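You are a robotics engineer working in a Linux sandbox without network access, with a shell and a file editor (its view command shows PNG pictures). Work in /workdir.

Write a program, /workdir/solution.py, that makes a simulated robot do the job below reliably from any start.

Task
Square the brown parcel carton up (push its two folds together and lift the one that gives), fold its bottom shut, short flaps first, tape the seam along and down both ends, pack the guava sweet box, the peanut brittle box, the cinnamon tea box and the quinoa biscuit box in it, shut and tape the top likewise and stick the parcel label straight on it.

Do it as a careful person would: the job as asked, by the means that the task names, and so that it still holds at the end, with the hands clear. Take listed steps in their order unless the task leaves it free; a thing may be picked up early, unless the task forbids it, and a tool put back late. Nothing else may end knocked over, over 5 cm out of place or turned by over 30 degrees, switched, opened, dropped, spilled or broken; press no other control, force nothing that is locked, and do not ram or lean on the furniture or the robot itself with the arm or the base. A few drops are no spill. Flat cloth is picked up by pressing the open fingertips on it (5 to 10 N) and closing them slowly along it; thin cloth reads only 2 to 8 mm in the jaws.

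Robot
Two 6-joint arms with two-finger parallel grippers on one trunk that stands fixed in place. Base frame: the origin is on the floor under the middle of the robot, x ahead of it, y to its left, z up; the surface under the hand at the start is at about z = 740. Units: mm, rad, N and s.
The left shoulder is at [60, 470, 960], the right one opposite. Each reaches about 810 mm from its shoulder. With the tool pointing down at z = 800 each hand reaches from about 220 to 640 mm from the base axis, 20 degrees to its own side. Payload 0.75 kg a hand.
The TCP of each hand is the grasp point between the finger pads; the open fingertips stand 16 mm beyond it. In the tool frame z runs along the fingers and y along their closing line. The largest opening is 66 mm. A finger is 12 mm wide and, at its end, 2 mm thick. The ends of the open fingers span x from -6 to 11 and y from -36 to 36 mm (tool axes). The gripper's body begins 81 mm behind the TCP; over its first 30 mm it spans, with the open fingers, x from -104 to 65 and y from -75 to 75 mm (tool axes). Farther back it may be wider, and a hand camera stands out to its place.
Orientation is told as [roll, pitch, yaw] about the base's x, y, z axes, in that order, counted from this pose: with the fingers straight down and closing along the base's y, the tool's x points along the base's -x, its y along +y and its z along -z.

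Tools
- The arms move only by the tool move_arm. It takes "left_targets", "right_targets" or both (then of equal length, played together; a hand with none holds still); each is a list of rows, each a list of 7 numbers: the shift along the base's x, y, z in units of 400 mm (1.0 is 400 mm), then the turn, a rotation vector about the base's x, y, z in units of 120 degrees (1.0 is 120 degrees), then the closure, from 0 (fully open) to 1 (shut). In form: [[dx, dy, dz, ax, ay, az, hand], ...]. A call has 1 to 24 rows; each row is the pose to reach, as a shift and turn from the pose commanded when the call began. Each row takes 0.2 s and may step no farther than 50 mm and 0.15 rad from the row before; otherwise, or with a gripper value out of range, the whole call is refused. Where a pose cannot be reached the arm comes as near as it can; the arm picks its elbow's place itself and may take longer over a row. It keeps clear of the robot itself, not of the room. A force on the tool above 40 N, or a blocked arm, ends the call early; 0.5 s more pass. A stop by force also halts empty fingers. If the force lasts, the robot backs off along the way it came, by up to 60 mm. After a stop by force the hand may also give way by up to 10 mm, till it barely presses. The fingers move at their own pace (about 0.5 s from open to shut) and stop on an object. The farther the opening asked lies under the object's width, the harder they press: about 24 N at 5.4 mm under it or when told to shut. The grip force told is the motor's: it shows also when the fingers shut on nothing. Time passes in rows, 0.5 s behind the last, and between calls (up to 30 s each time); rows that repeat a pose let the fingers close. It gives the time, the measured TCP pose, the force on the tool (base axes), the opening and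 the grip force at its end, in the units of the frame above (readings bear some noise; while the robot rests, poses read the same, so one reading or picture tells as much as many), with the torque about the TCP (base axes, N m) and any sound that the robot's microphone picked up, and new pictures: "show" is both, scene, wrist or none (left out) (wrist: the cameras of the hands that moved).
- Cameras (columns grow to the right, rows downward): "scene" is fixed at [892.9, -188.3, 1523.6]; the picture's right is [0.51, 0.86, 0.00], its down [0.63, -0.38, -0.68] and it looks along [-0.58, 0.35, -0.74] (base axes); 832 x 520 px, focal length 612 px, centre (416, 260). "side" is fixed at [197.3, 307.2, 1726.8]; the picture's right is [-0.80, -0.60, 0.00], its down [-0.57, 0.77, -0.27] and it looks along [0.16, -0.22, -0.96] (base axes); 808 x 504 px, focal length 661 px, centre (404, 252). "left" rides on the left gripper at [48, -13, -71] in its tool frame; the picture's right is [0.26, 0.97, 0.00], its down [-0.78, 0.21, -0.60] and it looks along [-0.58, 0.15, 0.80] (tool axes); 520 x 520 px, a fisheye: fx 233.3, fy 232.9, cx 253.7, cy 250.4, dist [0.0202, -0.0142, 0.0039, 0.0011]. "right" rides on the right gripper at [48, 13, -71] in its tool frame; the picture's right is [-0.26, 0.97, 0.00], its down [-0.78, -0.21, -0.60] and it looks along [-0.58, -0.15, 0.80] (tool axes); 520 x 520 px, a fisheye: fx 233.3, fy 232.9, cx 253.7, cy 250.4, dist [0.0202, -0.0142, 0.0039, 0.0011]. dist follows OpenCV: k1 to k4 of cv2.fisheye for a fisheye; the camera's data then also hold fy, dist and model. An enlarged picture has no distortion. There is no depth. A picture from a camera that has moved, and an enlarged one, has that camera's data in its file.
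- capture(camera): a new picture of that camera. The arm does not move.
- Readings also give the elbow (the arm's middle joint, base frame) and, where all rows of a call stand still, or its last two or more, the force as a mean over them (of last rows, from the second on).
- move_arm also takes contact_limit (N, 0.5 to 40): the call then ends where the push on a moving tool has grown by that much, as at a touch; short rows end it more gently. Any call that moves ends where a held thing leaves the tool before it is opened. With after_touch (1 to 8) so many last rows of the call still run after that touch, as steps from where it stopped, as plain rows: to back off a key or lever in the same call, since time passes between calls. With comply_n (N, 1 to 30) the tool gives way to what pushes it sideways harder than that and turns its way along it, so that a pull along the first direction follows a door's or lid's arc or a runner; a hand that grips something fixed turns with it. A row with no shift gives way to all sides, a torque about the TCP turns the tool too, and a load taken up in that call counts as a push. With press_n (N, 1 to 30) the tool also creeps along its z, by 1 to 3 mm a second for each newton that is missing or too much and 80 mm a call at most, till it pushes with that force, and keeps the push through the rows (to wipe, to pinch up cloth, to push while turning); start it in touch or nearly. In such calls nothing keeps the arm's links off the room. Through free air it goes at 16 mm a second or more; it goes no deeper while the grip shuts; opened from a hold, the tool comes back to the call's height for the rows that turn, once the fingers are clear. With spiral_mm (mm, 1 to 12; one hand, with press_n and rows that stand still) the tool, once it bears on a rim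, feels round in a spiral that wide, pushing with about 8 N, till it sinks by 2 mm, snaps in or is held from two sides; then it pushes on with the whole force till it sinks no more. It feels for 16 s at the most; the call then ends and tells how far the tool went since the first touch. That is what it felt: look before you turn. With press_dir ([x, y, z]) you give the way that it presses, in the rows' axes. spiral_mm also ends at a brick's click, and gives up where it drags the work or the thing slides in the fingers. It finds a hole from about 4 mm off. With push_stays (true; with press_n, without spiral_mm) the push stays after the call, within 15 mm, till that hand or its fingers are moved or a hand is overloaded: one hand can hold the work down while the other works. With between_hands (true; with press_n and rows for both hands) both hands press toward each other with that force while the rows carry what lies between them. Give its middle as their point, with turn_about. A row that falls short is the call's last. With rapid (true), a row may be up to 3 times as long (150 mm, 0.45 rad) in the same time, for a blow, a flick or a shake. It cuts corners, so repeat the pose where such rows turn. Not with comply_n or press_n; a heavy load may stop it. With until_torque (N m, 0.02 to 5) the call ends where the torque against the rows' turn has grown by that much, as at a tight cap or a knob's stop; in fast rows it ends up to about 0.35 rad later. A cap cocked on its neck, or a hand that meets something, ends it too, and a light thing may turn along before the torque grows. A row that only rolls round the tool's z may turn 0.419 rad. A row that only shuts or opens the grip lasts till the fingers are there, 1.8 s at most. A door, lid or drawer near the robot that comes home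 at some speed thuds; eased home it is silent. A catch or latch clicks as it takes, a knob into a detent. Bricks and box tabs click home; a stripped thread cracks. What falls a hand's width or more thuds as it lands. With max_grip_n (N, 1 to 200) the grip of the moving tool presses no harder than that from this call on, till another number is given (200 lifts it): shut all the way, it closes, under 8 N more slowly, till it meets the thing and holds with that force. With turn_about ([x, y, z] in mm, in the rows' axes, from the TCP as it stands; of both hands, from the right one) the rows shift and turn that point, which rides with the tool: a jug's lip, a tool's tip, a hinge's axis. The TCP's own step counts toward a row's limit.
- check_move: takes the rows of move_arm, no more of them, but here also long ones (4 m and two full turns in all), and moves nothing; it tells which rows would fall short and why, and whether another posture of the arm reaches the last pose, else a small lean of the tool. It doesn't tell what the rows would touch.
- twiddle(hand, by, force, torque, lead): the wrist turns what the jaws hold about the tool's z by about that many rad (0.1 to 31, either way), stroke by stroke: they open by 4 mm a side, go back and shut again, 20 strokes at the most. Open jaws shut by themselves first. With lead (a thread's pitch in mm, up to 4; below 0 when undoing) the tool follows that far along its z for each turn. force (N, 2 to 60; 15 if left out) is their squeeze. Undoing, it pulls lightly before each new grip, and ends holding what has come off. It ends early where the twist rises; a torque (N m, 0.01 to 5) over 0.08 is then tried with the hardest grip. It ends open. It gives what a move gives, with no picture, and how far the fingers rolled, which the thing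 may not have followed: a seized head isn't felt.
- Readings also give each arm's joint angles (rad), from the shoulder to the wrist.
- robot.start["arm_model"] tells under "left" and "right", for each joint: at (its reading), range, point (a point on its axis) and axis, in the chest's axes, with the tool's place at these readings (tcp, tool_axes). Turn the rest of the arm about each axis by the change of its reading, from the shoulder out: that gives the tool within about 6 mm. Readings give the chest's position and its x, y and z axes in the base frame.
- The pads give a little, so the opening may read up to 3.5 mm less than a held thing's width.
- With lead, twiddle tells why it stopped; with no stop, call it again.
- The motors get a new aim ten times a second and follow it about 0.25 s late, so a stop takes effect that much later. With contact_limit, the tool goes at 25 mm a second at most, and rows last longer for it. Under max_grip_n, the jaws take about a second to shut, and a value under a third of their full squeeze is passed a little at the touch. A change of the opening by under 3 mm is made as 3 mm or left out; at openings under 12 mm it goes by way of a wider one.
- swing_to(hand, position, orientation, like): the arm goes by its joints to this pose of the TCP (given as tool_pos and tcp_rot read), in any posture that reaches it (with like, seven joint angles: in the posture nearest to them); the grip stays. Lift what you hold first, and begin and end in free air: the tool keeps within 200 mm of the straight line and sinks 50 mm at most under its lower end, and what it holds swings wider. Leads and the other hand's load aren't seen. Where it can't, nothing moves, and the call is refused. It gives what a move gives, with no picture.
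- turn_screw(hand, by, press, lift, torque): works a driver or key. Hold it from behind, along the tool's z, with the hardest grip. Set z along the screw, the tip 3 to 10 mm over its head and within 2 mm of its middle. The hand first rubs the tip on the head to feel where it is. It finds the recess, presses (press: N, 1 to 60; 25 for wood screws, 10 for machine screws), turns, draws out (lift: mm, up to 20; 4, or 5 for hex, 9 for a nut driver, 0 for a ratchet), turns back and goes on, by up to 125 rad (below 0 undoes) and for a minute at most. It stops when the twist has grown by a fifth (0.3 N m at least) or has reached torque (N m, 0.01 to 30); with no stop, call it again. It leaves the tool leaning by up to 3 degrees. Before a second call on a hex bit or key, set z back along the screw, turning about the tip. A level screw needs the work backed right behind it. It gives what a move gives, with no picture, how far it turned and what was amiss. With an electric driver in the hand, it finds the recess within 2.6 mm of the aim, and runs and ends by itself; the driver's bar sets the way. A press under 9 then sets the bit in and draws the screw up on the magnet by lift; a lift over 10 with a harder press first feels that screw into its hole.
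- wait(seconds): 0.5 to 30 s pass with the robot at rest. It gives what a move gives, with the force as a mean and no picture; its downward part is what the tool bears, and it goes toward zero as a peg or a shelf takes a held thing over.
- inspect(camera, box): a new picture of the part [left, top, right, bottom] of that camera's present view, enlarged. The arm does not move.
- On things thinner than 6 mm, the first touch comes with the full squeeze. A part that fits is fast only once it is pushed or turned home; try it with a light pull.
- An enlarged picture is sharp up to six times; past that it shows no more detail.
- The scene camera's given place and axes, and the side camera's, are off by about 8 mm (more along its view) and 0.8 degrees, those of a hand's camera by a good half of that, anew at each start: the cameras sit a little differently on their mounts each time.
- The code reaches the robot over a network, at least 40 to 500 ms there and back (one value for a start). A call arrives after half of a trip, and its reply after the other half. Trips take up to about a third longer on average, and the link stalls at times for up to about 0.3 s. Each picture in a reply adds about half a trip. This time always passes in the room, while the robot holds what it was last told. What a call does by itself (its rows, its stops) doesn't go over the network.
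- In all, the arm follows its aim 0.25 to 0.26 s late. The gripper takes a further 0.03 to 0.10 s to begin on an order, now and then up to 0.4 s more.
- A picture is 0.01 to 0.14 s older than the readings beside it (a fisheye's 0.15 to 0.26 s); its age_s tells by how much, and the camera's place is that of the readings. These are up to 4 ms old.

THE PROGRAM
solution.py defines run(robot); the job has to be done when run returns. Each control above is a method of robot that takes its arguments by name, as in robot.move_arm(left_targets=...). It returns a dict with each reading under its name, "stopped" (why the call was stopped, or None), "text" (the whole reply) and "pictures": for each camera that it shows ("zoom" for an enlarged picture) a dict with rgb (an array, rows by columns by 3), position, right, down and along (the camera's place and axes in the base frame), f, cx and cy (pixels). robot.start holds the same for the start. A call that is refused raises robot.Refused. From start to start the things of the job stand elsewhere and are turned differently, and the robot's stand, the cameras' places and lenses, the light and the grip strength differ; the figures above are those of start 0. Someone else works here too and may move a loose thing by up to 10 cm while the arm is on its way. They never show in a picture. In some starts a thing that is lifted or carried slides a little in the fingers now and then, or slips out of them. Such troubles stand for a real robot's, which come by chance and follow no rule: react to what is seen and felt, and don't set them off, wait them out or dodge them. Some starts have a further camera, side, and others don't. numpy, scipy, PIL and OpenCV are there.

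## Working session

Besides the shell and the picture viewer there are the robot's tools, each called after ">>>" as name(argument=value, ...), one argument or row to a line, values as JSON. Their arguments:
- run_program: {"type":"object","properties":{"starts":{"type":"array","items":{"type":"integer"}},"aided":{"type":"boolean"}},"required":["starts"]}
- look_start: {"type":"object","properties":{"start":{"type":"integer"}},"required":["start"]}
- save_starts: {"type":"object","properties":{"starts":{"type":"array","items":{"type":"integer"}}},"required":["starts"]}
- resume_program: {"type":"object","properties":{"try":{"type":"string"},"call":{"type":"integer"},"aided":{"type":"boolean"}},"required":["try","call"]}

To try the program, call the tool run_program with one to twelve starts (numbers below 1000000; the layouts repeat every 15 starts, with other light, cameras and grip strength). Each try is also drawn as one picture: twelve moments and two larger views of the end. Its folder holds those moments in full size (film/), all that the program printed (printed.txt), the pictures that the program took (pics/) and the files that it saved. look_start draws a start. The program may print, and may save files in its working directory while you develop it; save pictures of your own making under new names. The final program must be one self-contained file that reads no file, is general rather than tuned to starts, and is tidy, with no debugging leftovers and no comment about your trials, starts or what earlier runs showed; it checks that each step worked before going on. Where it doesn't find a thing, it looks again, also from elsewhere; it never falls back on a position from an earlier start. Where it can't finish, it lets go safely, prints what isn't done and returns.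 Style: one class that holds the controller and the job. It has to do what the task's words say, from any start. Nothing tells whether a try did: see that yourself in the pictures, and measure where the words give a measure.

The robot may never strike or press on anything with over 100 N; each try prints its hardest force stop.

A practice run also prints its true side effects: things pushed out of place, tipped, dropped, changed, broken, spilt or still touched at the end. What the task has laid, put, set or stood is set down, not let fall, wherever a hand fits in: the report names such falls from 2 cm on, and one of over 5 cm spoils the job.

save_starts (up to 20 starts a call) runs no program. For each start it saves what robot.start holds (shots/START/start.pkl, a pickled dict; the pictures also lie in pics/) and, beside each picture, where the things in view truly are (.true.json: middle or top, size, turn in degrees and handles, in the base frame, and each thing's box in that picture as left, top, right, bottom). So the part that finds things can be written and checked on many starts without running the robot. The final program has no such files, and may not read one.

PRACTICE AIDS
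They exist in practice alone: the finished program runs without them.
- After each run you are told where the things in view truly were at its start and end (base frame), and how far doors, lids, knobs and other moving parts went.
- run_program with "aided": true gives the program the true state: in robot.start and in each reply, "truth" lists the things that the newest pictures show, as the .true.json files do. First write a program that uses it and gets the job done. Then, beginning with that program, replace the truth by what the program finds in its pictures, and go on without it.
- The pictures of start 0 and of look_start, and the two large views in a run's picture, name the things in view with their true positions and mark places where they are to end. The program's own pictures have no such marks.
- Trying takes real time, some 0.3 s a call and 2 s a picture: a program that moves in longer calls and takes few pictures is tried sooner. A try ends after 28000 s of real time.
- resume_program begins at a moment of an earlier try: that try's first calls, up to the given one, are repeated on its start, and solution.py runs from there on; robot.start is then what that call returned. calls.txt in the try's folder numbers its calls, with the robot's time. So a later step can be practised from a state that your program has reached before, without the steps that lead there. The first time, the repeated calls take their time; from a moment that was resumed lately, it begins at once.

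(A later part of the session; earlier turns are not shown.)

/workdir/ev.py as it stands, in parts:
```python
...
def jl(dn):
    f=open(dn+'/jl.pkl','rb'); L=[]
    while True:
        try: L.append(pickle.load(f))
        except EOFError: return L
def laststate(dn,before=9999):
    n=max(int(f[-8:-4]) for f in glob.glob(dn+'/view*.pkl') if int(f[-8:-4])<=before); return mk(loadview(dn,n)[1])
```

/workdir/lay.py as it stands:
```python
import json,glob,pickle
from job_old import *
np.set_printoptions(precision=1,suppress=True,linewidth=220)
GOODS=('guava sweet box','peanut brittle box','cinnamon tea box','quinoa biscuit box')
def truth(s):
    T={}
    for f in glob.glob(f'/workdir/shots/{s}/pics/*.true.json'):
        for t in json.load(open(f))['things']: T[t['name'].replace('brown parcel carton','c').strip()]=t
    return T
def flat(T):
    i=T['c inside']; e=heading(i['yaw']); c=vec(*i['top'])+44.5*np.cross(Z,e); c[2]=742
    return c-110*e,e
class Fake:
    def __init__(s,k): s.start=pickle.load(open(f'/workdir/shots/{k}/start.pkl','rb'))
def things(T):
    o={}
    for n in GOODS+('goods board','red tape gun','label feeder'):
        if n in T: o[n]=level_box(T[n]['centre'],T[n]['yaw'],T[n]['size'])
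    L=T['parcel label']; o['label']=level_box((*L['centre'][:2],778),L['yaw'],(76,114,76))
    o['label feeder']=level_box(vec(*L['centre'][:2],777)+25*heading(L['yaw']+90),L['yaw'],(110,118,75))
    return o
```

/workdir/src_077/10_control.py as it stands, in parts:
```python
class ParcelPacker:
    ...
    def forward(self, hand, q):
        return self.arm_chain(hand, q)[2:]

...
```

View /workdir/v/m.png

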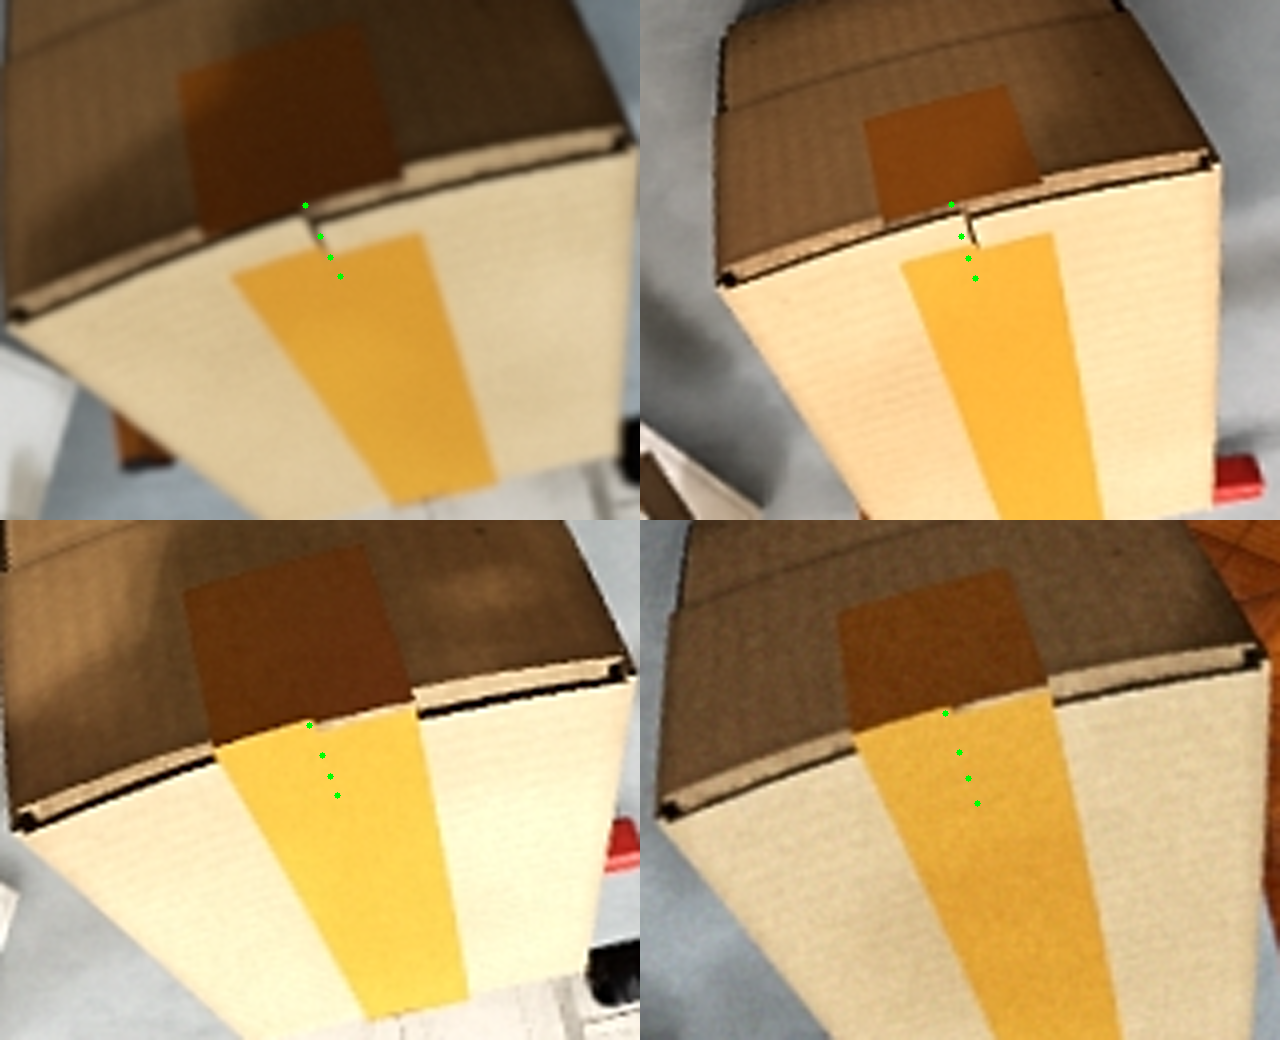

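```bash
cd /workdir; for k in 30 32 33 35 36 37 38 39 40 41; do echo "== $k"; grep -E "tape_left 143[23]|tape_right 1449" runs/077_start$k/moves.txt | awk '{printf "%s\n",$0}' | sed -e 's/tape_//; s/heard://' | cut -c1-110 | paste - - - | sed 's/  */ /g' | head -8; done; sed -n 40,60p runs/077_start39/log.txt | cut -c1-200
```

```text
== 30
225 left 1432 rip | l [ 6.4 165.7 185.1] lag [-1.5 0.7 -1.9] F [3.9 3.4 3.4] w 21.8 	226 left 1433 rip, rip | l [ 6.5 21.8 193.3] lag [-1.3 3.6 -4.8] F [-3.2 2.1 1.3] w 21.8 	230 right 1449 rip, rip, rip | l [ 7.2 -107.5 193. ] lag [-0.6 4.3 -5.1] F [-2.6 3.2 0.6] w 21.8 
652 left 1432 rip | l [ 5. 165.4 185.4] lag [-1.2 0.1 -2.3] F [0.2 0.4 3.3] w 21.8 	653 left 1433 rip, rip | l [ 4.3 20.1 194.1] lag [-1.7 2. -4.6] F [-3.9 2.2 0.1] w 21.8 	657 right 1449 rip, rip, rip | l [ 5.8 -110.8 193.8] lag [-0.2 1. -4.9] F [-3. 4.4 1. ] w 21.8 
== 32
237 left 1432 rip | l [ 5.6 166.3 185.1] lag [-0.2 1.3 -1.9] F [4.8 3.4 3.1] w 21.8 	238 left 1433 rip, rip, rip | l [ 5.6 20.5 194.6] lag [-0.2 2.4 -3.5] F [-3.4 2.6 0.7] w 21.8 	242 right 1449 rip, rip, rip | l [ 5.8 -109.4 194.4] lag [ 0.1 2.4 -3.7] F [-4.7 4.2 0.7] w 21.8 
615 left 1432 rip | l [ 5.7 166.3 184.7] lag [-0.7 1.8 -1.2] F [-0.7 1.4 2.5] w 21.8 	616 left 1433 rip | l [ 5.3 21.4 192.6] lag [-1.1 3.4 -4.3] F [-4.5 2.9 1.6] w 22.8 	620 right 1449 rip, rip, rip | l [ 5.9 -108.9 192.4] lag [-0.5 3.1 -4.5] F [-3.9 4. 1. ] w 22.4 
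676 left 1432 | l [ 7.9 165.8 187.5] lag [1.2 1.6 1.4] F [0.5 0.8 4.8] w 21.8 	677 left 1433 rip, rip, rip | l [ 9.3 22.9 199.1] lag [2.5 5.1 2.1] F [-1.8 3.3 5.8] w 21.8 	681 right 1449 rip, rip, rip | l [ 9.5 -108.2 198.9] lag [2.8 4. 1.9] F [-3.5 4.8 7.5] w 21.8 
== 33
220 left 1432 rip | l [ 3.4 165.2 184.7] lag [-0.7 0.9 -1.4] F [3. 2.7 1.8] w 21.8 	221 left 1433 rip, rip | l [ 4.5 21.4 194.3] lag [ 0.5 3.5 -2.7] F [-2.6 2.1 2.3] w 21.8 	225 right 1449 rip, rip, rip | l [ 4.1 -109.5 193.8] lag [ 0.1 2.6 -3.1] F [-3.7 3.5 2.3] w 21.8 
658 left 1432 | l [ 0.3 169.6 173.3] lag [ -3.2 6.4 -10.1] F [-0.4 2.5 -1.2] w 22.1 	659 left 1433 rip, rip | l [ 3.9 21. 190.9] lag [ 0.3 3.6 -3.3] F [-3.1 2.2 4.4] w 23.1 	663 right 1449 rip, rip, rip | l [ 3.6 -106.9 190. ] lag [ 0.1 5.6 -4.1] F [-2.9 3.4 4. ] w 23.1 
781 left 1432 rip | l [ 10.1 166.6 186.3] lag [-1.5 1.7 -1. ] F [0.2 1.4 5.3] w 21.8 	782 left 1433 rip, rip, rip | l [ 11.8 23.2 197.5] lag [ 0.3 5.1 -0.8] F [-0.1 1.7 3.7] w 21.8 	828 left 1432 rip | l [ 1.8 169.6 179.5] lag [-1.9 5.4 -5.6] F [ 0.1 1.7 -1.1] w 21.8 
829 left 1433 rip | l [ 2. 21.2 192.4] lag [-1.7 3.5 -3.8] F [-2.7 1.3 1.4] w 22.8 	833 right 1449 rip, rip, rip | l [ 2.2 -106.8 191.9] lag [-1.3 5.4 -4.2] F [-3.3 4.1 3.4] w 22.8 	888 left 1432 | l [ 0.6 168.9 179.4] lag [-3.3 5.1 -5.2] F [ 1.2 3.2 -0.8] w 21.8 
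889 left 1433 rip | l [ 1. 20.7 192.1] lag [-2.8 3.1 -3.3] F [-2.7 2.4 3.5] w 23.1 	893 right 1449 rip, rip, rip | l [ 2.3 -109.3 191.6] lag [-1.6 3. -3.8] F [-2.6 3.9 3. ] w 23.1 	948 left 1432 | l [ 2.9 165.1 183.1] lag [-1.1 2.1 -0.5] F [-0.6 2.2 6.8] w 21.8 
949 left 1433 rip, rip, rip | l [ 2.9 21.3 191.9] lag [-1. 4. -2.3] F [-3.3 1.6 2.3] w 21.8 	953 right 1449 rip, rip, rip | l [ 3.3 -108.7 191.7] lag [-0.6 3.9 -2.5] F [-3.4 3.1 2.5] w 21.8 	
== 35
247 left 1432 | l [ 4.9 168.3 186.6] lag [-0.3 1.1 -4.1] F [5.3 2.3 1.2] w 21.8 	248 left 1433 rip, rip | l [ 3.7 19. 194.7] lag [-1.2 0. -7.5] F [-4. 2.3 -2.7] w 22.0 	252 right 1449 snap | l [ 5. -109.3 194.4] lag [-0.1 1.7 -7.9] F [-2.6 3.5 -1.7] w 21.8 
308 left 1432 rip | l [ 1.2 166.6 190.5] lag [-0.2 -0.3 0. ] F [5. 2.9 3.5] w 21.8 	309 left 1433 rip, rip | l [ 2.1 20.4 200.3] lag [ 0.8 1.5 -1.6] F [-3.2 2.7 1.3] w 21.7 	313 right 1449 rip, rip, rip | l [ 1.6 -110.9 199.8] lag [ 0.4 0.3 -2.1] F [-3.7 4.6 1.5] w 21.7 
764 left 1432 | l [ 5.9 169.6 183.5] lag [-1.8 2.9 -5.8] F [-0.3 2.1 0.6] w 21.8 	765 left 1433 rip, rip | l [ 6.1 21.5 194.7] lag [-1.6 2.7 -6.2] F [-4.2 2.3 -0.8] w 22.5 	811 left 1432 rip | l [ 5.4 167.7 180.4] lag [-1.8 3.9 -4. ] F [1. 2.2 0.1] w 21.8 
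812 left 1433 rip | l [ 4.5 21.3 192. ] lag [-2.6 3.6 -3.3] F [-3.6 1.9 2.9] w 22.5 	816 right 1449 rip, rip, rip | l [ 6.2 -108.7 191.5] lag [-0.9 3.6 -3.7] F [-3. 3.9 2.6] w 22.5 	
== 36
219 left 1432 rip | l [ 2.3 167.9 185.9] lag [-1.2 1.9 -3.1] F [3.9 3.7 4.3] w 21.9 	220 left 1433 rip, rip, rip | l [ 3.4 23.8 196.4] lag [-0. 5.4 -3.9] F [-3.4 1.2 1.2] w 21.9 	224 right 1449 rip, rip, rip | l [ 4.6 -107.3 196.5] lag [ 1. 4.3 -3.8] F [-3.6 4.2 4.5] w 21.9 
637 left 1432 rip | l [ 2.1 171.2 181. ] lag [-3.8 5.5 -7.2] F [0.4 3.8 0.7] w 21.9 	638 left 1433 rip | l [ 4. 24.4 194.9] lag [-2. 6.1 -4.5] F [-3.4 1.7 5.9] w 23.2 	642 right 1449 rip, rip, rip | l [ 3.9 -104.9 195.1] lag [-2. 6.8 -4.3] F [-2.7 3. 1.7] w 23.2 
698 left 1432 | l [ 5.3 165.8 185.7] lag [ 0.2 0.7 -2. ] F [0.4 1. 3.4] w 21.9 	699 left 1433 rip, rip, rip | l [ 5.3 19.9 194.9] lag [ 0.3 1.9 -3.9] F [-4.2 1.5 1.6] w 21.9 	703 right 1449 rip, rip, rip | l [ 5.8 -108.7 195.5] lag [ 0.8 3.3 -3.3] F [-2.6 2.5 2.4] w 21.9 
== 37
231 left 1432 rip | l [ 5.2 169.3 182.7] lag [-3.4 4.3 -4. ] F [ 1.9 3.3 -0.4] w 22.0 	232 left 1433 rip | l [ 9.3 22.3 195.3] lag [ 0.7 4.3 -2.5] F [-3.7 2.7 1.6] w 22.6 	236 right 1449 rip, rip, rip | l [ 8.7 -109.4 194.9] lag [ 0. 2.5 -2.9] F [-3.6 3.7 1.1] w 22.6 
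292 left 1432 rip | l [ 8.9 165.4 183.8] lag [-0.4 2.1 -0.9] F [1.6 3. 4.1] w 21.8 	293 left 1433 rip, rip | l [ 10.7 19.7 194.6] lag [ 1.5 2.3 -0.6] F [-2.2 1.6 1.7] w 21.8 	298 right 1449 rip, rip, rip | l [ 9.3 -109.8 194.3] lag [ 0.2 2.8 -1. ] F [-2.9 3.8 2.4] w 21.8 
== 38
223 left 1432 | l [ 4.4 164.1 183.3] lag [-0.3 0.2 -1.8] F [4.7 2.4 2.7] w 21.8 	224 left 1433 rip, rip, rip | l [ 3.6 19.5 192.4] lag [-1.1 1.8 -3.5] F [-3.6 1.5 0.4] w 21.8 	228 right 1449 rip, rip, rip | l [ 3.9 -108.7 192.1] lag [-0.7 3.6 -3.8] F [-4.3 4.1 1.6] w 21.8 
643 left 1432 | l [ 3.7 165.2 185.1] lag [-2.9 0.4 -1.5] F [-0.7 1.3 3.1] w 21.8 	644 left 1433 rip, rip | l [ 4.5 21.4 193.9] lag [-2. 3.4 -3.8] F [-4.6 3.3 2. ] w 21.8 	648 right 1449 rip, rip, rip | l [ 5.2 -107.9 193.8] lag [-1.2 3.9 -3.8] F [-3.4 3.2 3.2] w 21.8 
== 39
230 left 1432 | l [ 3.1 167.4 181.8] lag [-1.4 2.2 -5.4] F [ 1.4 1. -3.4] w 22.4 	231 left 1433 rip, rip, rip | l [ 3.6 20.3 193.1] lag [-0.8 2.2 -5.1] F [-3. 2.7 -0.1] w 23.0 	235 right 1449 rip, rip, rip | l [ 4.6 -109. 193.4] lag [ 0.1 2.7 -4.9] F [-2.8 3.8 0.7] w 23.0 
291 left 1432 | l [ 5.1 168.4 193.2] lag [-1.9 3.3 5.8] F [2.3 4. 7.7] w 21.8 	292 left 1433 rip, rip | l [ 9.4 24.5 202.4] lag [2.4 6.3 4. ] F [-2. 2.1 7.6] w 23.0 	296 right 1449 rip, rip, rip | l [ 9.3 -104.6 202.8] lag [2.4 7.3 4.4] F [-2.1 3.8 8.7] w 23.0 
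352 left 1432 rip | l [ 3.4 167.2 181.1] lag [-2.4 2.8 -4.8] F [ 2.7 3.4 -0.4] w 22.1 	353 left 1433 rip | l [ 5.1 20.3 192.3] lag [-0.7 2.4 -4.6] F [-2.4 1.9 1.2] w 23.0 	358 right 1449 rip, rip, rip | l [ 5.7 -110. 192.5] lag [-0.2 2.2 -4.4] F [-3.3 2.7 1.2] w 23.0 
414 left 1432 | l [ 5.7 167.1 178.4] lag [-1.2 3.6 -6. ] F [ 3.2 3.1 -1.7] w 22.1 	415 left 1433 rip, rip | l [ 7.6 21.5 192.7] lag [ 0.8 4. -2.4] F [-2.6 1.7 3. ] w 24.4 	420 right 1449 rip, rip, rip | l [ 7. -110.2 193.1] lag [ 0.1 2.3 -2.1] F [-2.2 3.7 1.5] w 24.1 
475 left 1432 rip | l [ 1.6 167.3 188.1] lag [-1.7 1.6 -0.9] F [1.7 2.3 1.8] w 22.1 	476 left 1433 rip, rip, rip | l [ 4.2 22.1 197.1] lag [ 0.9 4. -3.1] F [-3.8 1.7 2.2] w 21.8 	480 right 1449 rip, rip, rip | l [ 3.4 -109.3 197.8] lag [ 0.2 2.6 -2.4] F [-2.2 3.7 2.7] w 22.1 
== 40
212 left 1432 rip | l [ 6.2 168.2 178.3] lag [-0.7 6. -3.4] F [3.9 4.5 2.8] w 21.8 	213 left 1433 rip | l [ 6.9 21.7 189.7] lag [ 0.2 4.4 -2.3] F [-2.9 3. 1.8] w 22.7 	217 right 1449 rip, rip, rip | l [ 7.8 -107.9 189.5] lag [ 1.1 4.8 -2.5] F [-2.7 3.9 3.2] w 22.7 
275 left 1432 | l [ 3.3 168. 183.8] lag [-1.1 3. -2.9] F [ 2.4 2.6 -0.3] w 21.6 	276 left 1433 rip, rip | l [ 4.2 21.1 194.4] lag [-0.1 2.9 -3.3] F [-2.3 2.1 1.1] w 22.4 	280 right 1449 rip, rip, rip | l [ 4.4 -108.3 194.3] lag [ 0.2 3.5 -3.4] F [-4.1 4.7 0.2] w 22.4 
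337 left 1432 rip | l [ 6.2 165.6 183.7] lag [-0.8 3.3 1.1] F [3.2 3.2 6.2] w 21.8 	338 left 1433 rip, rip, rip | l [ 8. 21.8 193.1] lag [1.1 4.6 0.1] F [-3.4 2.3 4.6] w 21.6 	342 right 1449 rip, rip, rip | l [ 8.8 -108.6 192.9] lag [2. 4.2 0. ] F [-3.5 3. 4.5] w 21.6 
759 left 1432 | l [ 3.3 165.1 182.8] lag [-1.8 2.4 -0.4] F [-0.4 1.5 3.4] w 21.6 	760 left 1433 rip, rip, rip | l [ 4.5 20.6 192.1] lag [-0.5 3.2 -1.6] F [-2.9 2. 1.2] w 21.6 	804 left 1432 | l [ 5.3 163.7 182.2] lag [-1. 1.6 -0.2] F [0.5 1.3 3.8] w 21.6 
805 left 1433 rip, rip, rip | l [ 5.6 21. 191.9] lag [-0.6 4. -0.9] F [-4.2 3.7 4.6] w 21.6 	809 right 1449 rip, rip, rip | l [ 6. -108.7 191.7] lag [-0.1 4.2 -1. ] F [-2.1 3.1 5.1] w 21.6 	
== 41
223 left 1432 rip | l [ 1.6 170.2 180.6] lag [-1.3 4.5 -7.2] F [4.8 3.7 2.3] w 22.1 	224 left 1433 rip | l [ 3.3 22.8 193.3] lag [ 0.6 4.4 -5.8] F [-4.5 2.4 0.6] w 23.5 	228 right 1449 rip, rip, rip | l [ 2.8 -109. 193.1] lag [-0.1 2.5 -6. ] F [-4. 4.2 0.5] w 23.5 
284 left 1432 | l [ 0.3 169.7 185. ] lag [-1.1 2.8 -5.3] F [ 3.7 2.6 -1.6] w 22.1 	285 left 1433 rip, rip | l [ 1.3 22. 196.8] lag [-0.1 3.4 -5. ] F [-4.3 2.6 -0.4] w 22.8 	289 right 1449 rip, rip, rip | l [ 1.8 -107.6 197. ] lag [ 0.5 3.7 -4.8] F [-4.4 4.5 -0.5] w 22.8 
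345 left 1432 | l [ 5.5 167.6 182.1] lag [-1.6 2. -5.8] F [ 3.2 1.6 -3.4] w 21.8 	346 left 1433 rip, rip | l [ 6.3 22.1 193.9] lag [-0.7 3.8 -5.2] F [-4.2 2.6 -0.6] w 23.5 	350 right 1449 rip, rip, rip | l [ 7.3 -107.9 194.1] lag [ 0.3 3.7 -5. ] F [-2.1 4.2 0. ] w 23.5 
406 left 1432 | l [ 3.3 167.2 185.4] lag [-3. 1. -3.4] F [ 2.9 1.5 -1.7] w 21.8 	407 left 1433 rip, rip | l [ 5.3 22.8 194.7] lag [-0.8 4.3 -5.5] F [-3.5 2.7 -0.5] w 23.1 	411 right 1449 rip, rip, rip | l [ 6. -106.6 194.7] lag [-0.2 4.9 -5.4] F [-3.5 4.2 -2.8] w 23.1 
467 left 1432 | l [ 4.4 166.2 183. ] lag [-1.6 0.6 -4.9] F [ 3.8 1.6 -2.4] w 22.1 	468 left 1433 rip, rip | l [ 5.7 21.5 193.7] lag [-0.2 3.2 -5.4] F [-3.2 2.8 -1. ] w 23.1 	472 right 1449 rip, rip, rip | l [ 5.7 -108.8 193.7] lag [-0.2 2.8 -5.4] F [-3.4 3.9 -1.6] w 22.8 
 225 wall [421.7 265.7  -8.5] wall ?/88 b:90,90,90,90 t:?,-0,-0,?  l [  3.2 299.2   1.5] r [ -7.2 -56.8   7. ]
 225     [497. 251. 917.] [346. 280. 917.] [346. 280. 816.] handle [-8.7  2.2  1.6] centre [-0.8 -0.7  3.8]
 227 wall [421.5 265.6  -8.5] wall ?/88 b:90,90,90,90 t:?,-0,-0,?  l [  4.  295.8  52.7] r [ -7.5 -56.4   7. ]
 227     [497. 251. 917.] [346. 280. 917.] [346. 280. 816.] handle [-8.4  4.7  2.2] centre [-0.2 -1.6  3.1]
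 237   hold [-4.5  3.9 53.9 -2.2] 16135 handle [-9.1  2.3  8. ] centre [-1.7  1.4  5.5]
 262   loca carton 0 [423.2 268.2  -9.5] moved [ 1.2  3.5 -1. ] err [ 0.8  2.  -1.1] q73 s98 wall 88/88 b:90,90,90,90 t:?,-0,-1,?
 264   tape False 3 37 37 32 27 20 15 9 3 1 6 12 17 21 24 26 26 21 15 5 6
 264   tape True 89 86 81 91
 266   tape False 1 45 98 100 98 98 96 96 94 96 96 95 93 94 94 92 93 92 91 91 87
 266   tape True 71 69 72 77
 269   loca gun 0 [425.8 526.8  -5.9] moved [ 9.5 -1.  -0.2] err [-1.4 -0.4  0.1] q91 s90 
 272   conf gun 0 [425.8 526.8  -5.6] moved [0.  0.  0.2] err [-1.4 -0.4  0.4] q93 s96 
 278   hold [-2.8  0.  55.5 -0.1] 25335 handle [-8.5  1.   1.9] centre [-1.2  1.5  2.6]
 284   hold [-2.5 -0.1 55.5 -0.6] 21972 handle [-7.8  1.   0.7] centre [-0.9  1.7  2.5]
 286 wall [422.5 265.6  -8.5] wall ?/88 b:90,90,90,90 t:?,-0,-0,?  l [ 10.9 299.9   1.8] r [ -9.7 -53.    6.7]
 286     [347. 280. 917.] [498. 251. 917.] [347. 280. 816.] handle [-8.   1.1  0.7] centre [-0.9  1.1  2.1]
 288 wall [422.4 265.5  -8.6] wall ?/88 b:90,90,90,90 t:?,-0,-0,?  l [ 10.4 298.5  51.7] r [ -9.4 -52.8   6.7]
 288     [347. 280. 917.] [498. 251. 917.] [347. 280. 816.] handle [-7.7  4.1  0.9] centre [-0.2  1.1  2.6]
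 298   hold [-12.5   1.   54.8  -3.6] 18780 handle [-7.9  2.5  5.3] centre [-1.   3.6  4.9]
 323   loca carton 0 [423.8 268.2  -9. ] moved [0.5 0.  0.5] err [ 1.2  1.7 -0.5] q74 s98 wall 88/88 b:90,90,90,90 t:?,-0,-0,?
 325   tape False 4 37 36 31 27 19 14 6 3 1 6 14 18 22 24 26 24 19 15 5 7
```

```bash
cd /workdir; grep -H "TROUBLE\|FAILED\|!!" runs/077_start*/log.txt | sed 's/runs.077_start//; s/log.txt://' | cut -c1-230
```

```text
30/ 317 TROUBLE the guava sweet box seems to have moved [('<lambda>', 1751), ('pack', 1552), ('carry', 1499)]
30/ 329 TROUBLE the guava sweet box seems to have moved [('<lambda>', 1751), ('pack', 1549), ('hand_over', 1571)]
30/ 383 !! stopped in row 4 (right hand): the held thing left the tool; the commanded pose is now the measured one
30/ 384 TROUBLE the peanut brittle box has slipped from the right hand [('<lambda>', 1751), ('pack', 1549), ('hand_over', 1571)]
30/ 572 !! stopped in row 9 (left hand): the held thing left the tool; the commanded pose is now the measured one
31/ 222 !! stopped in row 8 (left hand): the held thing left the tool; the commanded pose is now the measured one
31/ 223 !! stopped in row 1 (left hand): the held thing left the tool; the commanded pose is now the measured one
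31/ 224 TROUBLE the gun has slipped from the left hand [('tape', 1400), ('take_gun', 1365), ('move', 490)]
31/ 397 TROUBLE neither hand can take the peanut brittle box [('<lambda>', 1751), ('pack', 1549), ('hand_over', 1568)]
31/ 420 TROUBLE the cinnamon tea box has come down on something [('<lambda>', 1751), ('pack', 1549), ('hand_over', 1571)]
31/ 441 TROUBLE the cinnamon tea box has come down on something [('<lambda>', 1751), ('pack', 1549), ('hand_over', 1571)]
31/ 478 TROUBLE the cinnamon tea box seems to have moved [('<lambda>', 1751), ('pack', 1552), ('carry', 1499)]
31/ 491 !! stopped in row 6 (left hand): the force on the tool passed its limit at 67 N (the readings are from after the stop); the commanded pose is now the measured one
31/ 491 TROUBLE a move was cut short (stopped in row 6 (left hand): the force on the tool passed its limit at 67 N (the readings are from after the stop); the commanded pose is now the measured one) [('<lambda>', 1751), ('pack', 1
31/ 505 TROUBLE the cinnamon tea box seems to have moved [('<lambda>', 1751), ('pack', 1552), ('carry', 1499)]
31/ 517 TROUBLE the cinnamon tea box seems to have moved [('<lambda>', 1751), ('pack', 1552), ('carry', 1499)]
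31/ 539 TROUBLE the cinnamon tea box seems to have moved [('<lambda>', 1751), ('pack', 1552), ('carry', 1499)]
31/ 539 FAILED pack the cinnamon tea box the cinnamon tea box seems to have moved
32/ 535 !! stopped in row 9 (left hand): the held thing left the tool; the commanded pose is now the measured one
32/ 726 TROUBLE the label seems to have moved [('take_label', 96), ('take_label', 1607), ('confirm', 946)]
33/ 296 !! stopped in row 1 (left hand): the force on the tool passed its limit at 40 N (the readings are from after the stop); the commanded pose is now the measured one
33/ 296 TROUBLE a move was cut short (stopped in row 1 (left hand): the force on the tool passed its limit at 40 N (the readings are from after the stop); the commanded pose is now the measured one) [('<lambda>', 1750), ('stand_up
33/ 300 !! stopped in row 7 (left hand): the force on the tool passed its limit at 42 N (the readings are from after the stop); the commanded pose is now the measured one
33/ 300 TROUBLE a move was cut short (stopped in row 7 (left hand): the force on the tool passed its limit at 42 N (the readings are from after the stop); the commanded pose is now the measured one) [('withdraw', 1713), ('play_all
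33/ 347 TROUBLE the guava sweet box seems to have moved [('<lambda>', 1751), ('pack', 1552), ('carry', 1499)]
33/ 453 TROUBLE the cinnamon tea box seems to have moved [('<lambda>', 1751), ('pack', 1552), ('carry', 1499)]
33/ 679 !! stopped in row 6 (left hand): the held thing left the tool; the commanded pose is now the measured one
33/ 680 TROUBLE the gun has slipped from the left hand [('tape', 1405), ('put_back', 1692), ('travel', 684)]
33/ 686 TROUBLE a move was cut short (out of reach) [('tape', 1398), ('taped', 1324), ('locate', 927)]
33/ 702 TROUBLE the gun seems to have moved [('tape', 1400), ('take_gun', 1356), ('confirm', 946)]
33/ 718 !! stopped in row 12 (left hand): the force on the tool passed its limit at 40 N (the readings are from after the stop); the commanded pose is now the measured one
33/ 718 TROUBLE a move was cut short (stopped in row 12 (left hand): the force on the tool passed its limit at 40 N (the readings are from after the stop); the commanded pose is now the measured one) [('tape', 1400), ('take_gun', 
33/ 741 TROUBLE the tape gun has shifted in the hand [('tape', 1402), ('see_gun', 89), ('see_gun', 1388)]
33/ 784 TROUBLE a move was cut short (out of reach) [('tape', 1404), ('tape_right', 1447), ('travel', 684)]
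33/1077 FAILED stick it on straight it does not come out right
34/  85 TROUBLE the hands have no room to slide the carton [('square', 1030), ('slide', 86), ('slide', 1062)]
34/  89 TROUBLE the hands have no room to slide the carton [('square', 1030), ('slide', 86), ('slide', 1062)]
34/  93 TROUBLE the hands have no room to slide the carton [('square', 1030), ('slide', 86), ('slide', 1062)]
34/  97 TROUBLE the hands have no room to slide the carton [('square', 1030), ('slide', 86), ('slide', 1062)]
34/ 101 TROUBLE the hands have no room to slide the carton [('square', 1030), ('slide', 86), ('slide', 1062)]
34/ 105 TROUBLE the hands have no room to slide the carton [('square', 1030), ('slide', 86), ('slide', 1062)]
34/ 109 TROUBLE the hands have no room to slide the carton [('square', 1030), ('slide', 86), ('slide', 1062)]
34/ 109 FAILED square the carton the hands have no room to slide the carton
35/ 410 TROUBLE the guava sweet box seems to have moved [('<lambda>', 1751), ('pack', 1549), ('hand_over', 1571)]
35/ 442 TROUBLE the guava sweet box seems to have moved [('<lambda>', 1751), ('pack', 1552), ('carry', 1499)]
35/ 533 !! stopped in row 5 (right hand): the held thing left the tool; the commanded pose is now the measured one
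35/ 534 TROUBLE the cinnamon tea box has slipped from the right hand [('<lambda>', 1751), ('pack', 1549), ('hand_over', 1571)]
35/ 547 TROUBLE the cinnamon tea box seems to have moved [('<lambda>', 1751), ('pack', 1552), ('carry', 1499)]
35/ 560 TROUBLE the cinnamon tea box seems to have moved [('<lambda>', 1751), ('pack', 1549), ('hand_over', 1571)]
35/ 573 !! stopped in row 6 (right hand): the force on the tool passed its limit at 40 N (the readings are from after the stop); the commanded pose is now the measured one
35/ 573 TROUBLE a move was cut short (stopped in row 6 (right hand): the force on the tool passed its limit at 40 N (the readings are from after the stop); the commanded pose is now the measured one) [('<lambda>', 1751), ('pack', 
35/ 733 !! stopped in row 7 (left hand): the held thing left the tool; the commanded pose is now the measured one
35/ 734 TROUBLE the gun has slipped from the left hand [('tape', 1400), ('take_gun', 1365), ('move', 490)]
35/ 767 TROUBLE a move was cut short (out of reach) [('tape', 1404), ('tape_right', 1447), ('travel', 684)]
36/ 748 TROUBLE the label cannot be found [('take_label', 96), ('take_label', 1602), ('locate', 931)]
36/ 759 TROUBLE the label seems to have moved [('take_label', 96), ('take_label', 1607), ('confirm', 946)]
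37/ 646 FAILED crease the top's right flap it does not come out right
38/ 418 TROUBLE the cinnamon tea box seems to have moved [('<lambda>', 1751), ('pack', 1549), ('hand_over', 1571)]
38/ 450 TROUBLE the cinnamon tea box seems to have moved [('<lambda>', 1751), ('pack', 1552), ('carry', 1499)]
39/ 500 FAILED tape the bottom it does not come out right
40/ 406 TROUBLE the carton seems to have moved [('<lambda>', 1750), ('stand_up', 1147), ('confirm', 946)]
40/ 588 !! stopped in row 6 (left hand): the held thing left the tool; the commanded pose is now the measured one
40/ 589 TROUBLE the quinoa biscuit box has slipped from the left hand [('<lambda>', 1751), ('pack', 1552), ('carry', 1507)]
40/ 605 !! stopped in row 4 (left hand): the held thing left the tool; the commanded pose is now the measured one
40/ 606 TROUBLE the quinoa biscuit box has slipped from the left hand [('<lambda>', 1751), ('pack', 1552), ('carry', 1506)]
40/ 762 TROUBLE a move was cut short (out of reach) [('tape', 1404), ('tape_right', 1447), ('travel', 684)]
40/ 826 !! stopped in row 18 (left hand): the held thing left the tool; the commanded pose is now the measured one
40/ 827 TROUBLE the gun has slipped from the left hand [('tape', 1405), ('put_back', 1692), ('travel', 684)]
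40/ 834 TROUBLE a move was cut short (out of reach) [('tape', 1398), ('taped', 1324), ('locate', 927)]
40/ 853 !! stopped in row 17 (left hand): the force on the tool passed its limit at 40 N (the readings are from after the stop); the commanded pose is now the measured one
40/ 853 TROUBLE a move was cut short (stopped in row 17 (left hand): the force on the tool passed its limit at 40 N (the readings are from after the stop); the commanded pose is now the measured one) [('gun_back', 1372), ('take_gu
40/ 902 TROUBLE a move was cut short (out of reach) [('press_label', 98), ('press_label', 1642), ('locate', 927)]
41/ 492 FAILED tape the bottom it does not come out right
```

```bash
cd /workdir; for p in "33 686" "33 784" "35 767" "40 762" "40 834" "40 902"; do set -- $p; echo "== $p"; awk -v n=$2 '$1>=n-3 && $1<=n+1' runs/077_start$1/moves.txt | cut -c1-200; done; sed -n 760,775p runs/077_start35/calls.txt | cut -c1-400
```

```text
== 33 686
684 travel 684 | l [-51.6  14.9 172.9] lag [ 1.6  0.9 -0.9] F [ 3.6 -0.2  2. ] w 66.0 
685 travel 684 | r [ -77.2 -136.6  340.2] lag [  3.    0.8 -13.3] F [ 0.4 -6.7 -1.5] w 66.0 
686 travel 684 | r [-134.2  -90.9  369. ] lag [0. 0. 0.] F [-1.6 -5.8 -0.1] w 66.0 
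687 travel 684 | l [-52.3  14.8 172.7] lag [ 0.7  0.8 -1.1] F [ 3.2 -0.2 -0.4] w 66.0 
== 33 784
781 tape_left 1432 heard: rip | l [ 10.1 166.6 186.3] lag [-1.5  1.7 -1. ] F [0.2 1.4 5.3] w 21.8 
782 tape_left 1433 heard: rip, rip, rip | l [ 11.8  23.2 197.5] lag [ 0.3  5.1 -0.8] F [-0.1  1.7  3.7] w 21.8 
783 lift_off 1411 | r [ -7.5 -93.   53.1] lag [-1.9  2.6 -4.2] F [ 1.8  7.8 -4.4] w 45.9 
784 travel 684 | r [-15.3 -87.6  52.3] lag [0. 0. 0.] F [-0.2  3.5 -3.2] w 20.1 
785 travel 684 heard: snap | l [-86.  311.4 245.5] lag [-0.6  0.   1.1] F [-0.6  0.6 -2.4] w 21.8 
== 35 767
764 tape_left 1432 | l [  5.9 169.6 183.5] lag [-1.8  2.9 -5.8] F [-0.3  2.1  0.6] w 21.8 
765 tape_left 1433 heard: rip, rip | l [  6.1  21.5 194.7] lag [-1.6  2.7 -6.2] F [-4.2  2.3 -0.8] w 22.5 
766 lift_off 1411 | r [ -8.2 -94.   55.9] lag [-1.2  1.4 -1.3] F [ 2.2  7.3 -4.1] w 45.9 
767 travel 684 | r [-25.6 -87.1  50.4] lag [0. 0. 0.] F [ 0.9  6.1 -6.7] w 19.9 
768 travel 684 heard: snap | l [-21.9  90.6 221.8] lag [ 0.   1.9 -0.2] F [ 0.2 -0.2 -3. ] w 22.3 
== 40 762
759 tape_left 1432 | l [  3.3 165.1 182.8] lag [-1.8  2.4 -0.4] F [-0.4  1.5  3.4] w 21.6 
760 tape_left 1433 heard: rip, rip, rip | l [  4.5  20.6 192.1] lag [-0.5  3.2 -1.6] F [-2.9  2.   1.2] w 21.6 
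761 lift_off 1411 | r [ -8.6 -94.   53.3] lag [-0.6  1.2 -3.8] F [ 2.4  6.9 -4. ] w 45.9 
762 travel 684 | r [-24.7 -85.6  52.3] lag [0. 0. 0.] F [ 0.4  6.3 -6.7] w 19.9 
763 travel 684 heard: snap | l [ 36.8 265.6 146.6] lag [ 0.1 -0.9  0.3] F [ 1.2  0.  -1.6] w 21.6 
== 40 834
831 travel 684 | l [ 34.5 179.7 148.1] lag [ 0.1  0.8 -0.8] F [ 1.   0.7 -4.1] w 65.8 
832 travel 684 | l [-51.4  19.  173.4] lag [ 0.2 -0.1 -0.4] F [ 1.6  0.9 -2.3] w 65.8 
833 travel 684 | r [-114.6  -71.5  330.1] lag [  1.3  -0.6 -12.4] F [-1.2  3.5 -2. ] w 65.8 
834 travel 684 | r [-145.2  -62.5  341.9] lag [0. 0. 0.] F [-0.1  2.5 -1.9] w 65.8 
835 travel 684 | l [-50.8  18.6 175.5] lag [ 0.7 -0.4  1.7] F [ 1.3 -0.9 -1.4] w 65.8 
== 40 902
899 lay_label 1636 | r [ -34.9 -130.6   56. ] lag [-1.8 -0.6 -4. ] F [ 2.1  7.4 -4.7] w 12.9 
900 lay_label 1637 | l [-33.2  35.3  49.2] lag [-0.2  0.2 -0.8] F [ 0.6  0.1 -3.8] w 0.0 
901 travel 684 | l [-50.9  19.5 173.2] lag [ 0.7  0.4 -0.5] F [ 5.3 -0.6  2.4] w 66.1 
902 travel 684 | r [  27.2 -109.5  120.2] lag [0. 0. 0.] F [ 1.1  0.9 -1.9] w 65.8 
903 travel 684 | l [-51.2  19.5 173. ] lag [ 0.4  0.5 -0.7] F [ 4.5 -1.   1.6] w 66.1 
760 1919.2 s move_arm
761 1919.4 s capture
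762 1922.8 s move_arm
763 1925.9 s move_arm
764 1927.7 s move_arm
765 1932.7 s move_arm
766 1935.1 s move_arm
767 1936.8 s move_arm
768 1941.1 s move_arm
769 1945.0 s move_arm
770 1949.1 s move_arm
771 1953.3 s move_arm
772 1955.1 s move_arm
773 1957.1 s move_arm
774 1959.8 s move_arm
775 1966.3 s move_arm
```

```bash
cd /workdir; cat > t52.py <<'E'
from ev import *
np.set_printoptions(precision=2)
for k,n in ((33,686),(33,784),(35,767),(40,762),(40,834),(40,902)):
    dn=f'runs/077_start{k}'; L=jl(dn); d=laststate(dn,n)
    prev=[r for r in L if r[0]<n and r[1]=='right'][-1]
    r=[r for r in L if r[0]==n][0]
    print('==',k,n,r[1],'from',prev[2],'at',prev[6],'-> now',r[6])
    for q in r[9]: print('    ',q,d.forward(r[1],q)[0].round())
E
python3 t52.py
```

```text
== 33 686 right from [ 1.37  0.4   1.18  1.69 -0.56  0.43] at [ 1.37  0.4   1.2   1.66 -0.57  0.47] -> now [ 1.29  0.48  1.08  0.47 -0.06  1.06]
     [ 1.36  0.41  1.16  1.61 -0.5   0.41] [ 285.  145. 1206.]
     [ 1.35  0.41  1.15  1.53 -0.45  0.39] [ 282.  152. 1215.]
     [ 1.34  0.42  1.13  1.45 -0.39  0.37] [ 279.  159. 1222.]
     [ 1.34  0.43  1.12  1.38 -0.34  0.35] [ 275.  165. 1227.]
     [ 1.33  0.44  1.1   1.3  -0.28  0.33] [ 271.  171. 1230.]
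     [ 1.32  0.45  1.09  1.24 -0.22  0.32] [ 267.  177. 1231.]
     [ 1.31  0.46  1.07  1.22 -0.17  0.31] [ 263.  182. 1230.]
     [ 1.3   0.47  1.06  1.22 -0.11  0.31] [ 260.  187. 1227.]
     [ 1.29  0.48  1.04  1.22 -0.06  0.31] [ 256.  191. 1225.]
     [1.28 0.49 1.03 1.21 0.   0.31] [ 253.  194. 1222.]
     [1.28 0.5  1.01 1.21 0.06 0.31] [ 249.  198. 1219.]
     [1.27 0.51 1.   1.21 0.11 0.31] [ 245.  200. 1217.]
     [1.26 0.51 0.98 1.2  0.17 0.31] [ 242.  202. 1213.]
     [1.25 0.52 0.97 1.14 0.22 0.29] [ 239.  204. 1208.]
     [1.24 0.53 0.95 1.07 0.28 0.27] [ 237.  205. 1201.]
     [1.23 0.54 0.94 0.99 0.34 0.25] [ 236.  205. 1192.]
     [1.22 0.55 0.92 0.91 0.39 0.23] [ 237.  204. 1182.]
== 33 784 right from [1.03 0.82 1.22 1.68 0.25 1.34] at [1.04 0.83 1.21 1.79 0.26 1.22] -> now [1.12 0.83 1.2  2.57 0.02 0.44]
     [1.08 0.82 1.21 1.7  0.13 1.31] [370. 167. 904.]
     [1.12 0.82 1.2  1.7  0.   1.31] [363. 172. 905.]
     [ 1.17  0.81  1.19  1.7  -0.12  1.31] [356. 175. 907.]
     [ 1.22  0.81  1.18  1.74 -0.25  1.27] [347. 176. 909.]
     [ 1.26  0.81  1.17  1.8  -0.37  1.19] [336. 173. 909.]
     [ 1.31  0.81  1.16  1.86 -0.5   1.11] [323. 168. 907.]
     [ 1.36  0.81  1.16  1.92 -0.62  1.02] [307. 161. 905.]
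     [ 1.4   0.81  1.15  1.99 -0.75  0.94] [290. 151. 901.]
     [ 1.4   0.81  1.15  1.99 -0.75  0.94] [290. 151. 901.]
     [ 1.4   0.87  1.03  2.04 -0.77  0.86] [295. 166. 902.]
     [ 1.39  0.93  0.91  2.09 -0.8   0.79] [300. 179. 902.]
     [ 1.39  0.96  0.86  2.11 -0.81  0.76] [302. 184. 902.]
     [ 1.39  0.98  0.83  2.13 -0.81  0.74] [303. 187. 902.]
     [ 1.39  0.99  0.81  2.13 -0.82  0.72] [304. 189. 901.]
     [ 1.39  0.99  0.81  2.13 -0.82  0.72] [304. 189. 901.]
     [ 1.39  0.99  0.81  2.13 -0.82  0.72] [304. 189. 901.]
== 35 767 right from [1.01 0.82 1.23 1.69 0.31 1.3 ] at [1.01 0.83 1.23 1.77 0.31 1.22] -> now [1.12 0.82 1.24 2.15 0.05 0.82]
     [1.06 0.82 1.23 1.73 0.19 1.25] [379. 157. 903.]
     [1.1  0.81 1.23 1.73 0.06 1.25] [371. 161. 902.]
     [ 1.15  0.8   1.23  1.73 -0.06  1.25] [362. 163. 902.]
     [ 1.2   0.8   1.24  1.74 -0.19  1.24] [353. 163. 903.]
     [ 1.25  0.79  1.24  1.78 -0.31  1.18] [342. 161. 904.]
     [ 1.29  0.79  1.24  1.83 -0.43  1.12] [330. 156. 903.]
     [ 1.34  0.78  1.24  1.88 -0.56  1.06] [315. 148. 902.]
     [ 1.39  0.77  1.24  1.92 -0.68  0.99] [300. 138. 901.]
     [ 1.39  0.77  1.24  1.92 -0.68  0.99] [300. 138. 901.]
     [ 1.38  0.88  1.04  2.03 -0.71  0.85] [310. 164. 902.]
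     [ 1.38  0.9   0.99  2.05 -0.72  0.82] [312. 170. 902.]
     [ 1.37  0.92  0.96  2.07 -0.73  0.79] [313. 173. 902.]
     [ 1.37  0.93  0.94  2.08 -0.73  0.78] [314. 176. 901.]
     [ 1.37  0.93  0.94  2.08 -0.73  0.78] [314. 176. 901.]
     [ 1.37  0.93  0.94  2.08 -0.73  0.78] [314. 176. 901.]
== 40 762 right from [0.99 0.83 1.21 1.61 0.35 1.37] at [0.99 0.84 1.2  1.67 0.35 1.3 ] -> now [1.11 0.82 1.22 2.05 0.04 0.89]
     [1.04 0.82 1.21 1.67 0.22 1.29] [381. 162. 905.]
     [1.09 0.81 1.22 1.68 0.1  1.28] [373. 166. 905.]
     [ 1.14  0.8   1.23  1.68 -0.02  1.28] [364. 168. 905.]
     [ 1.18  0.79  1.24  1.68 -0.15  1.28] [355. 168. 906.]
     [ 1.23  0.78  1.25  1.72 -0.27  1.22] [344. 166. 907.]
     [ 1.28  0.77  1.26  1.79 -0.4   1.14] [332. 160. 906.]
     [ 1.32  0.76  1.26  1.85 -0.52  1.06] [318. 152. 904.]
     [ 1.37  0.75  1.27  1.91 -0.64  0.98] [302. 141. 901.]
     [ 1.37  0.75  1.27  1.91 -0.64  0.98] [302. 141. 901.]
     [ 1.36  0.85  1.08  2.02 -0.67  0.84] [312. 166. 902.]
     [ 1.36  0.87  1.03  2.05 -0.68  0.81] [314. 172. 902.]
     [ 1.36  0.89  1.    2.07 -0.69  0.78] [315. 176. 902.]
     [ 1.36  0.9   0.98  2.08 -0.69  0.77] [316. 178. 901.]
     [ 1.36  0.9   0.98  2.08 -0.69  0.77] [316. 178. 901.]
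     [ 1.36  0.9   0.98  2.08 -0.69  0.77] [316. 178. 901.]
== 40 834 right from [ 1.34  0.56  1.03  1.44 -0.32  0.35] at [ 1.34  0.56  1.06  1.38 -0.34  0.42] -> now [ 1.29  0.55  1.03  0.73 -0.02  0.87]
     [ 1.33  0.56  1.02  1.36 -0.27  0.33] [ 280.  201. 1191.]
     [ 1.32  0.55  1.01  1.3  -0.21  0.32] [ 276.  204. 1195.]
     [ 1.31  0.55  1.01  1.29 -0.16  0.32] [ 272.  206. 1196.]
     [ 1.3   0.55  1.    1.29 -0.1   0.32] [ 268.  208. 1197.]
     [ 1.29  0.55  1.    1.29 -0.05  0.32] [ 264.  210. 1198.]
     [1.29 0.55 0.99 1.29 0.01 0.32] [ 260.  211. 1199.]
     [1.28 0.55 0.98 1.29 0.06 0.32] [ 256.  211. 1200.]
     [1.27 0.55 0.98 1.29 0.12 0.31] [ 252.  212. 1201.]
     [1.26 0.55 0.97 1.27 0.17 0.31] [ 247.  211. 1201.]
     [1.25 0.55 0.96 1.21 0.22 0.3 ] [ 244.  211. 1199.]
     [1.24 0.54 0.96 1.13 0.28 0.28] [ 241.  209. 1195.]
     [1.23 0.54 0.95 1.05 0.33 0.26] [ 240.  207. 1189.]
     [1.22 0.54 0.95 0.97 0.39 0.24] [ 239.  204. 1183.]
     [1.22 0.54 0.94 0.89 0.44 0.22] [ 240.  201. 1175.]
     [1.21 0.54 0.93 0.81 0.5  0.2 ] [ 242.  196. 1166.]
     [1.2  0.54 0.93 0.73 0.55 0.18] [ 246.  191. 1157.]
     [1.19 0.54 0.92 0.65 0.61 0.16] [ 251.  185. 1148.]
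== 40 902 right from [ 1.02  0.68  1.43 -1.53 -0.32 -0.22] at [ 1.02  0.68  1.43 -1.52 -0.31 -0.23] -> now [ 1.04  0.68  1.28 -1.22 -0.01 -0.32]
     [ 1.02  0.67  1.4  -1.44 -0.26 -0.21] [366. 130. 925.]
     [ 1.03  0.67  1.37 -1.38 -0.21 -0.2 ] [378. 133. 937.]
     [ 1.03  0.67  1.35 -1.36 -0.15 -0.2 ] [388. 134. 947.]
     [ 1.04  0.67  1.32 -1.36 -0.1  -0.2 ] [397. 135. 958.]
     [ 1.04  0.67  1.3  -1.36 -0.04 -0.2 ] [407. 135. 968.]
     [ 1.04  0.67  1.27 -1.36  0.01 -0.2 ] [415. 135. 979.]
     [ 1.05  0.66  1.24 -1.36  0.06 -0.2 ] [424. 134. 990.]
     [ 1.05  0.66  1.22 -1.36  0.12 -0.19] [ 432.  132. 1002.]
     [ 1.06  0.66  1.19 -1.34  0.17 -0.19] [ 439.  130. 1013.]
     [ 1.06  0.66  1.17 -1.29  0.23 -0.18] [ 445.  127. 1022.]
     [ 1.06  0.66  1.14 -1.2   0.28 -0.17] [ 450.  123. 1029.]
     [ 1.07  0.66  1.11 -1.11  0.33 -0.16] [ 453.  120. 1034.]
     [ 1.07  0.66  1.09 -1.02  0.39 -0.15] [ 455.  116. 1038.]
     [ 1.08  0.65  1.06 -0.93  0.44 -0.13] [ 455.  113. 1041.]
```

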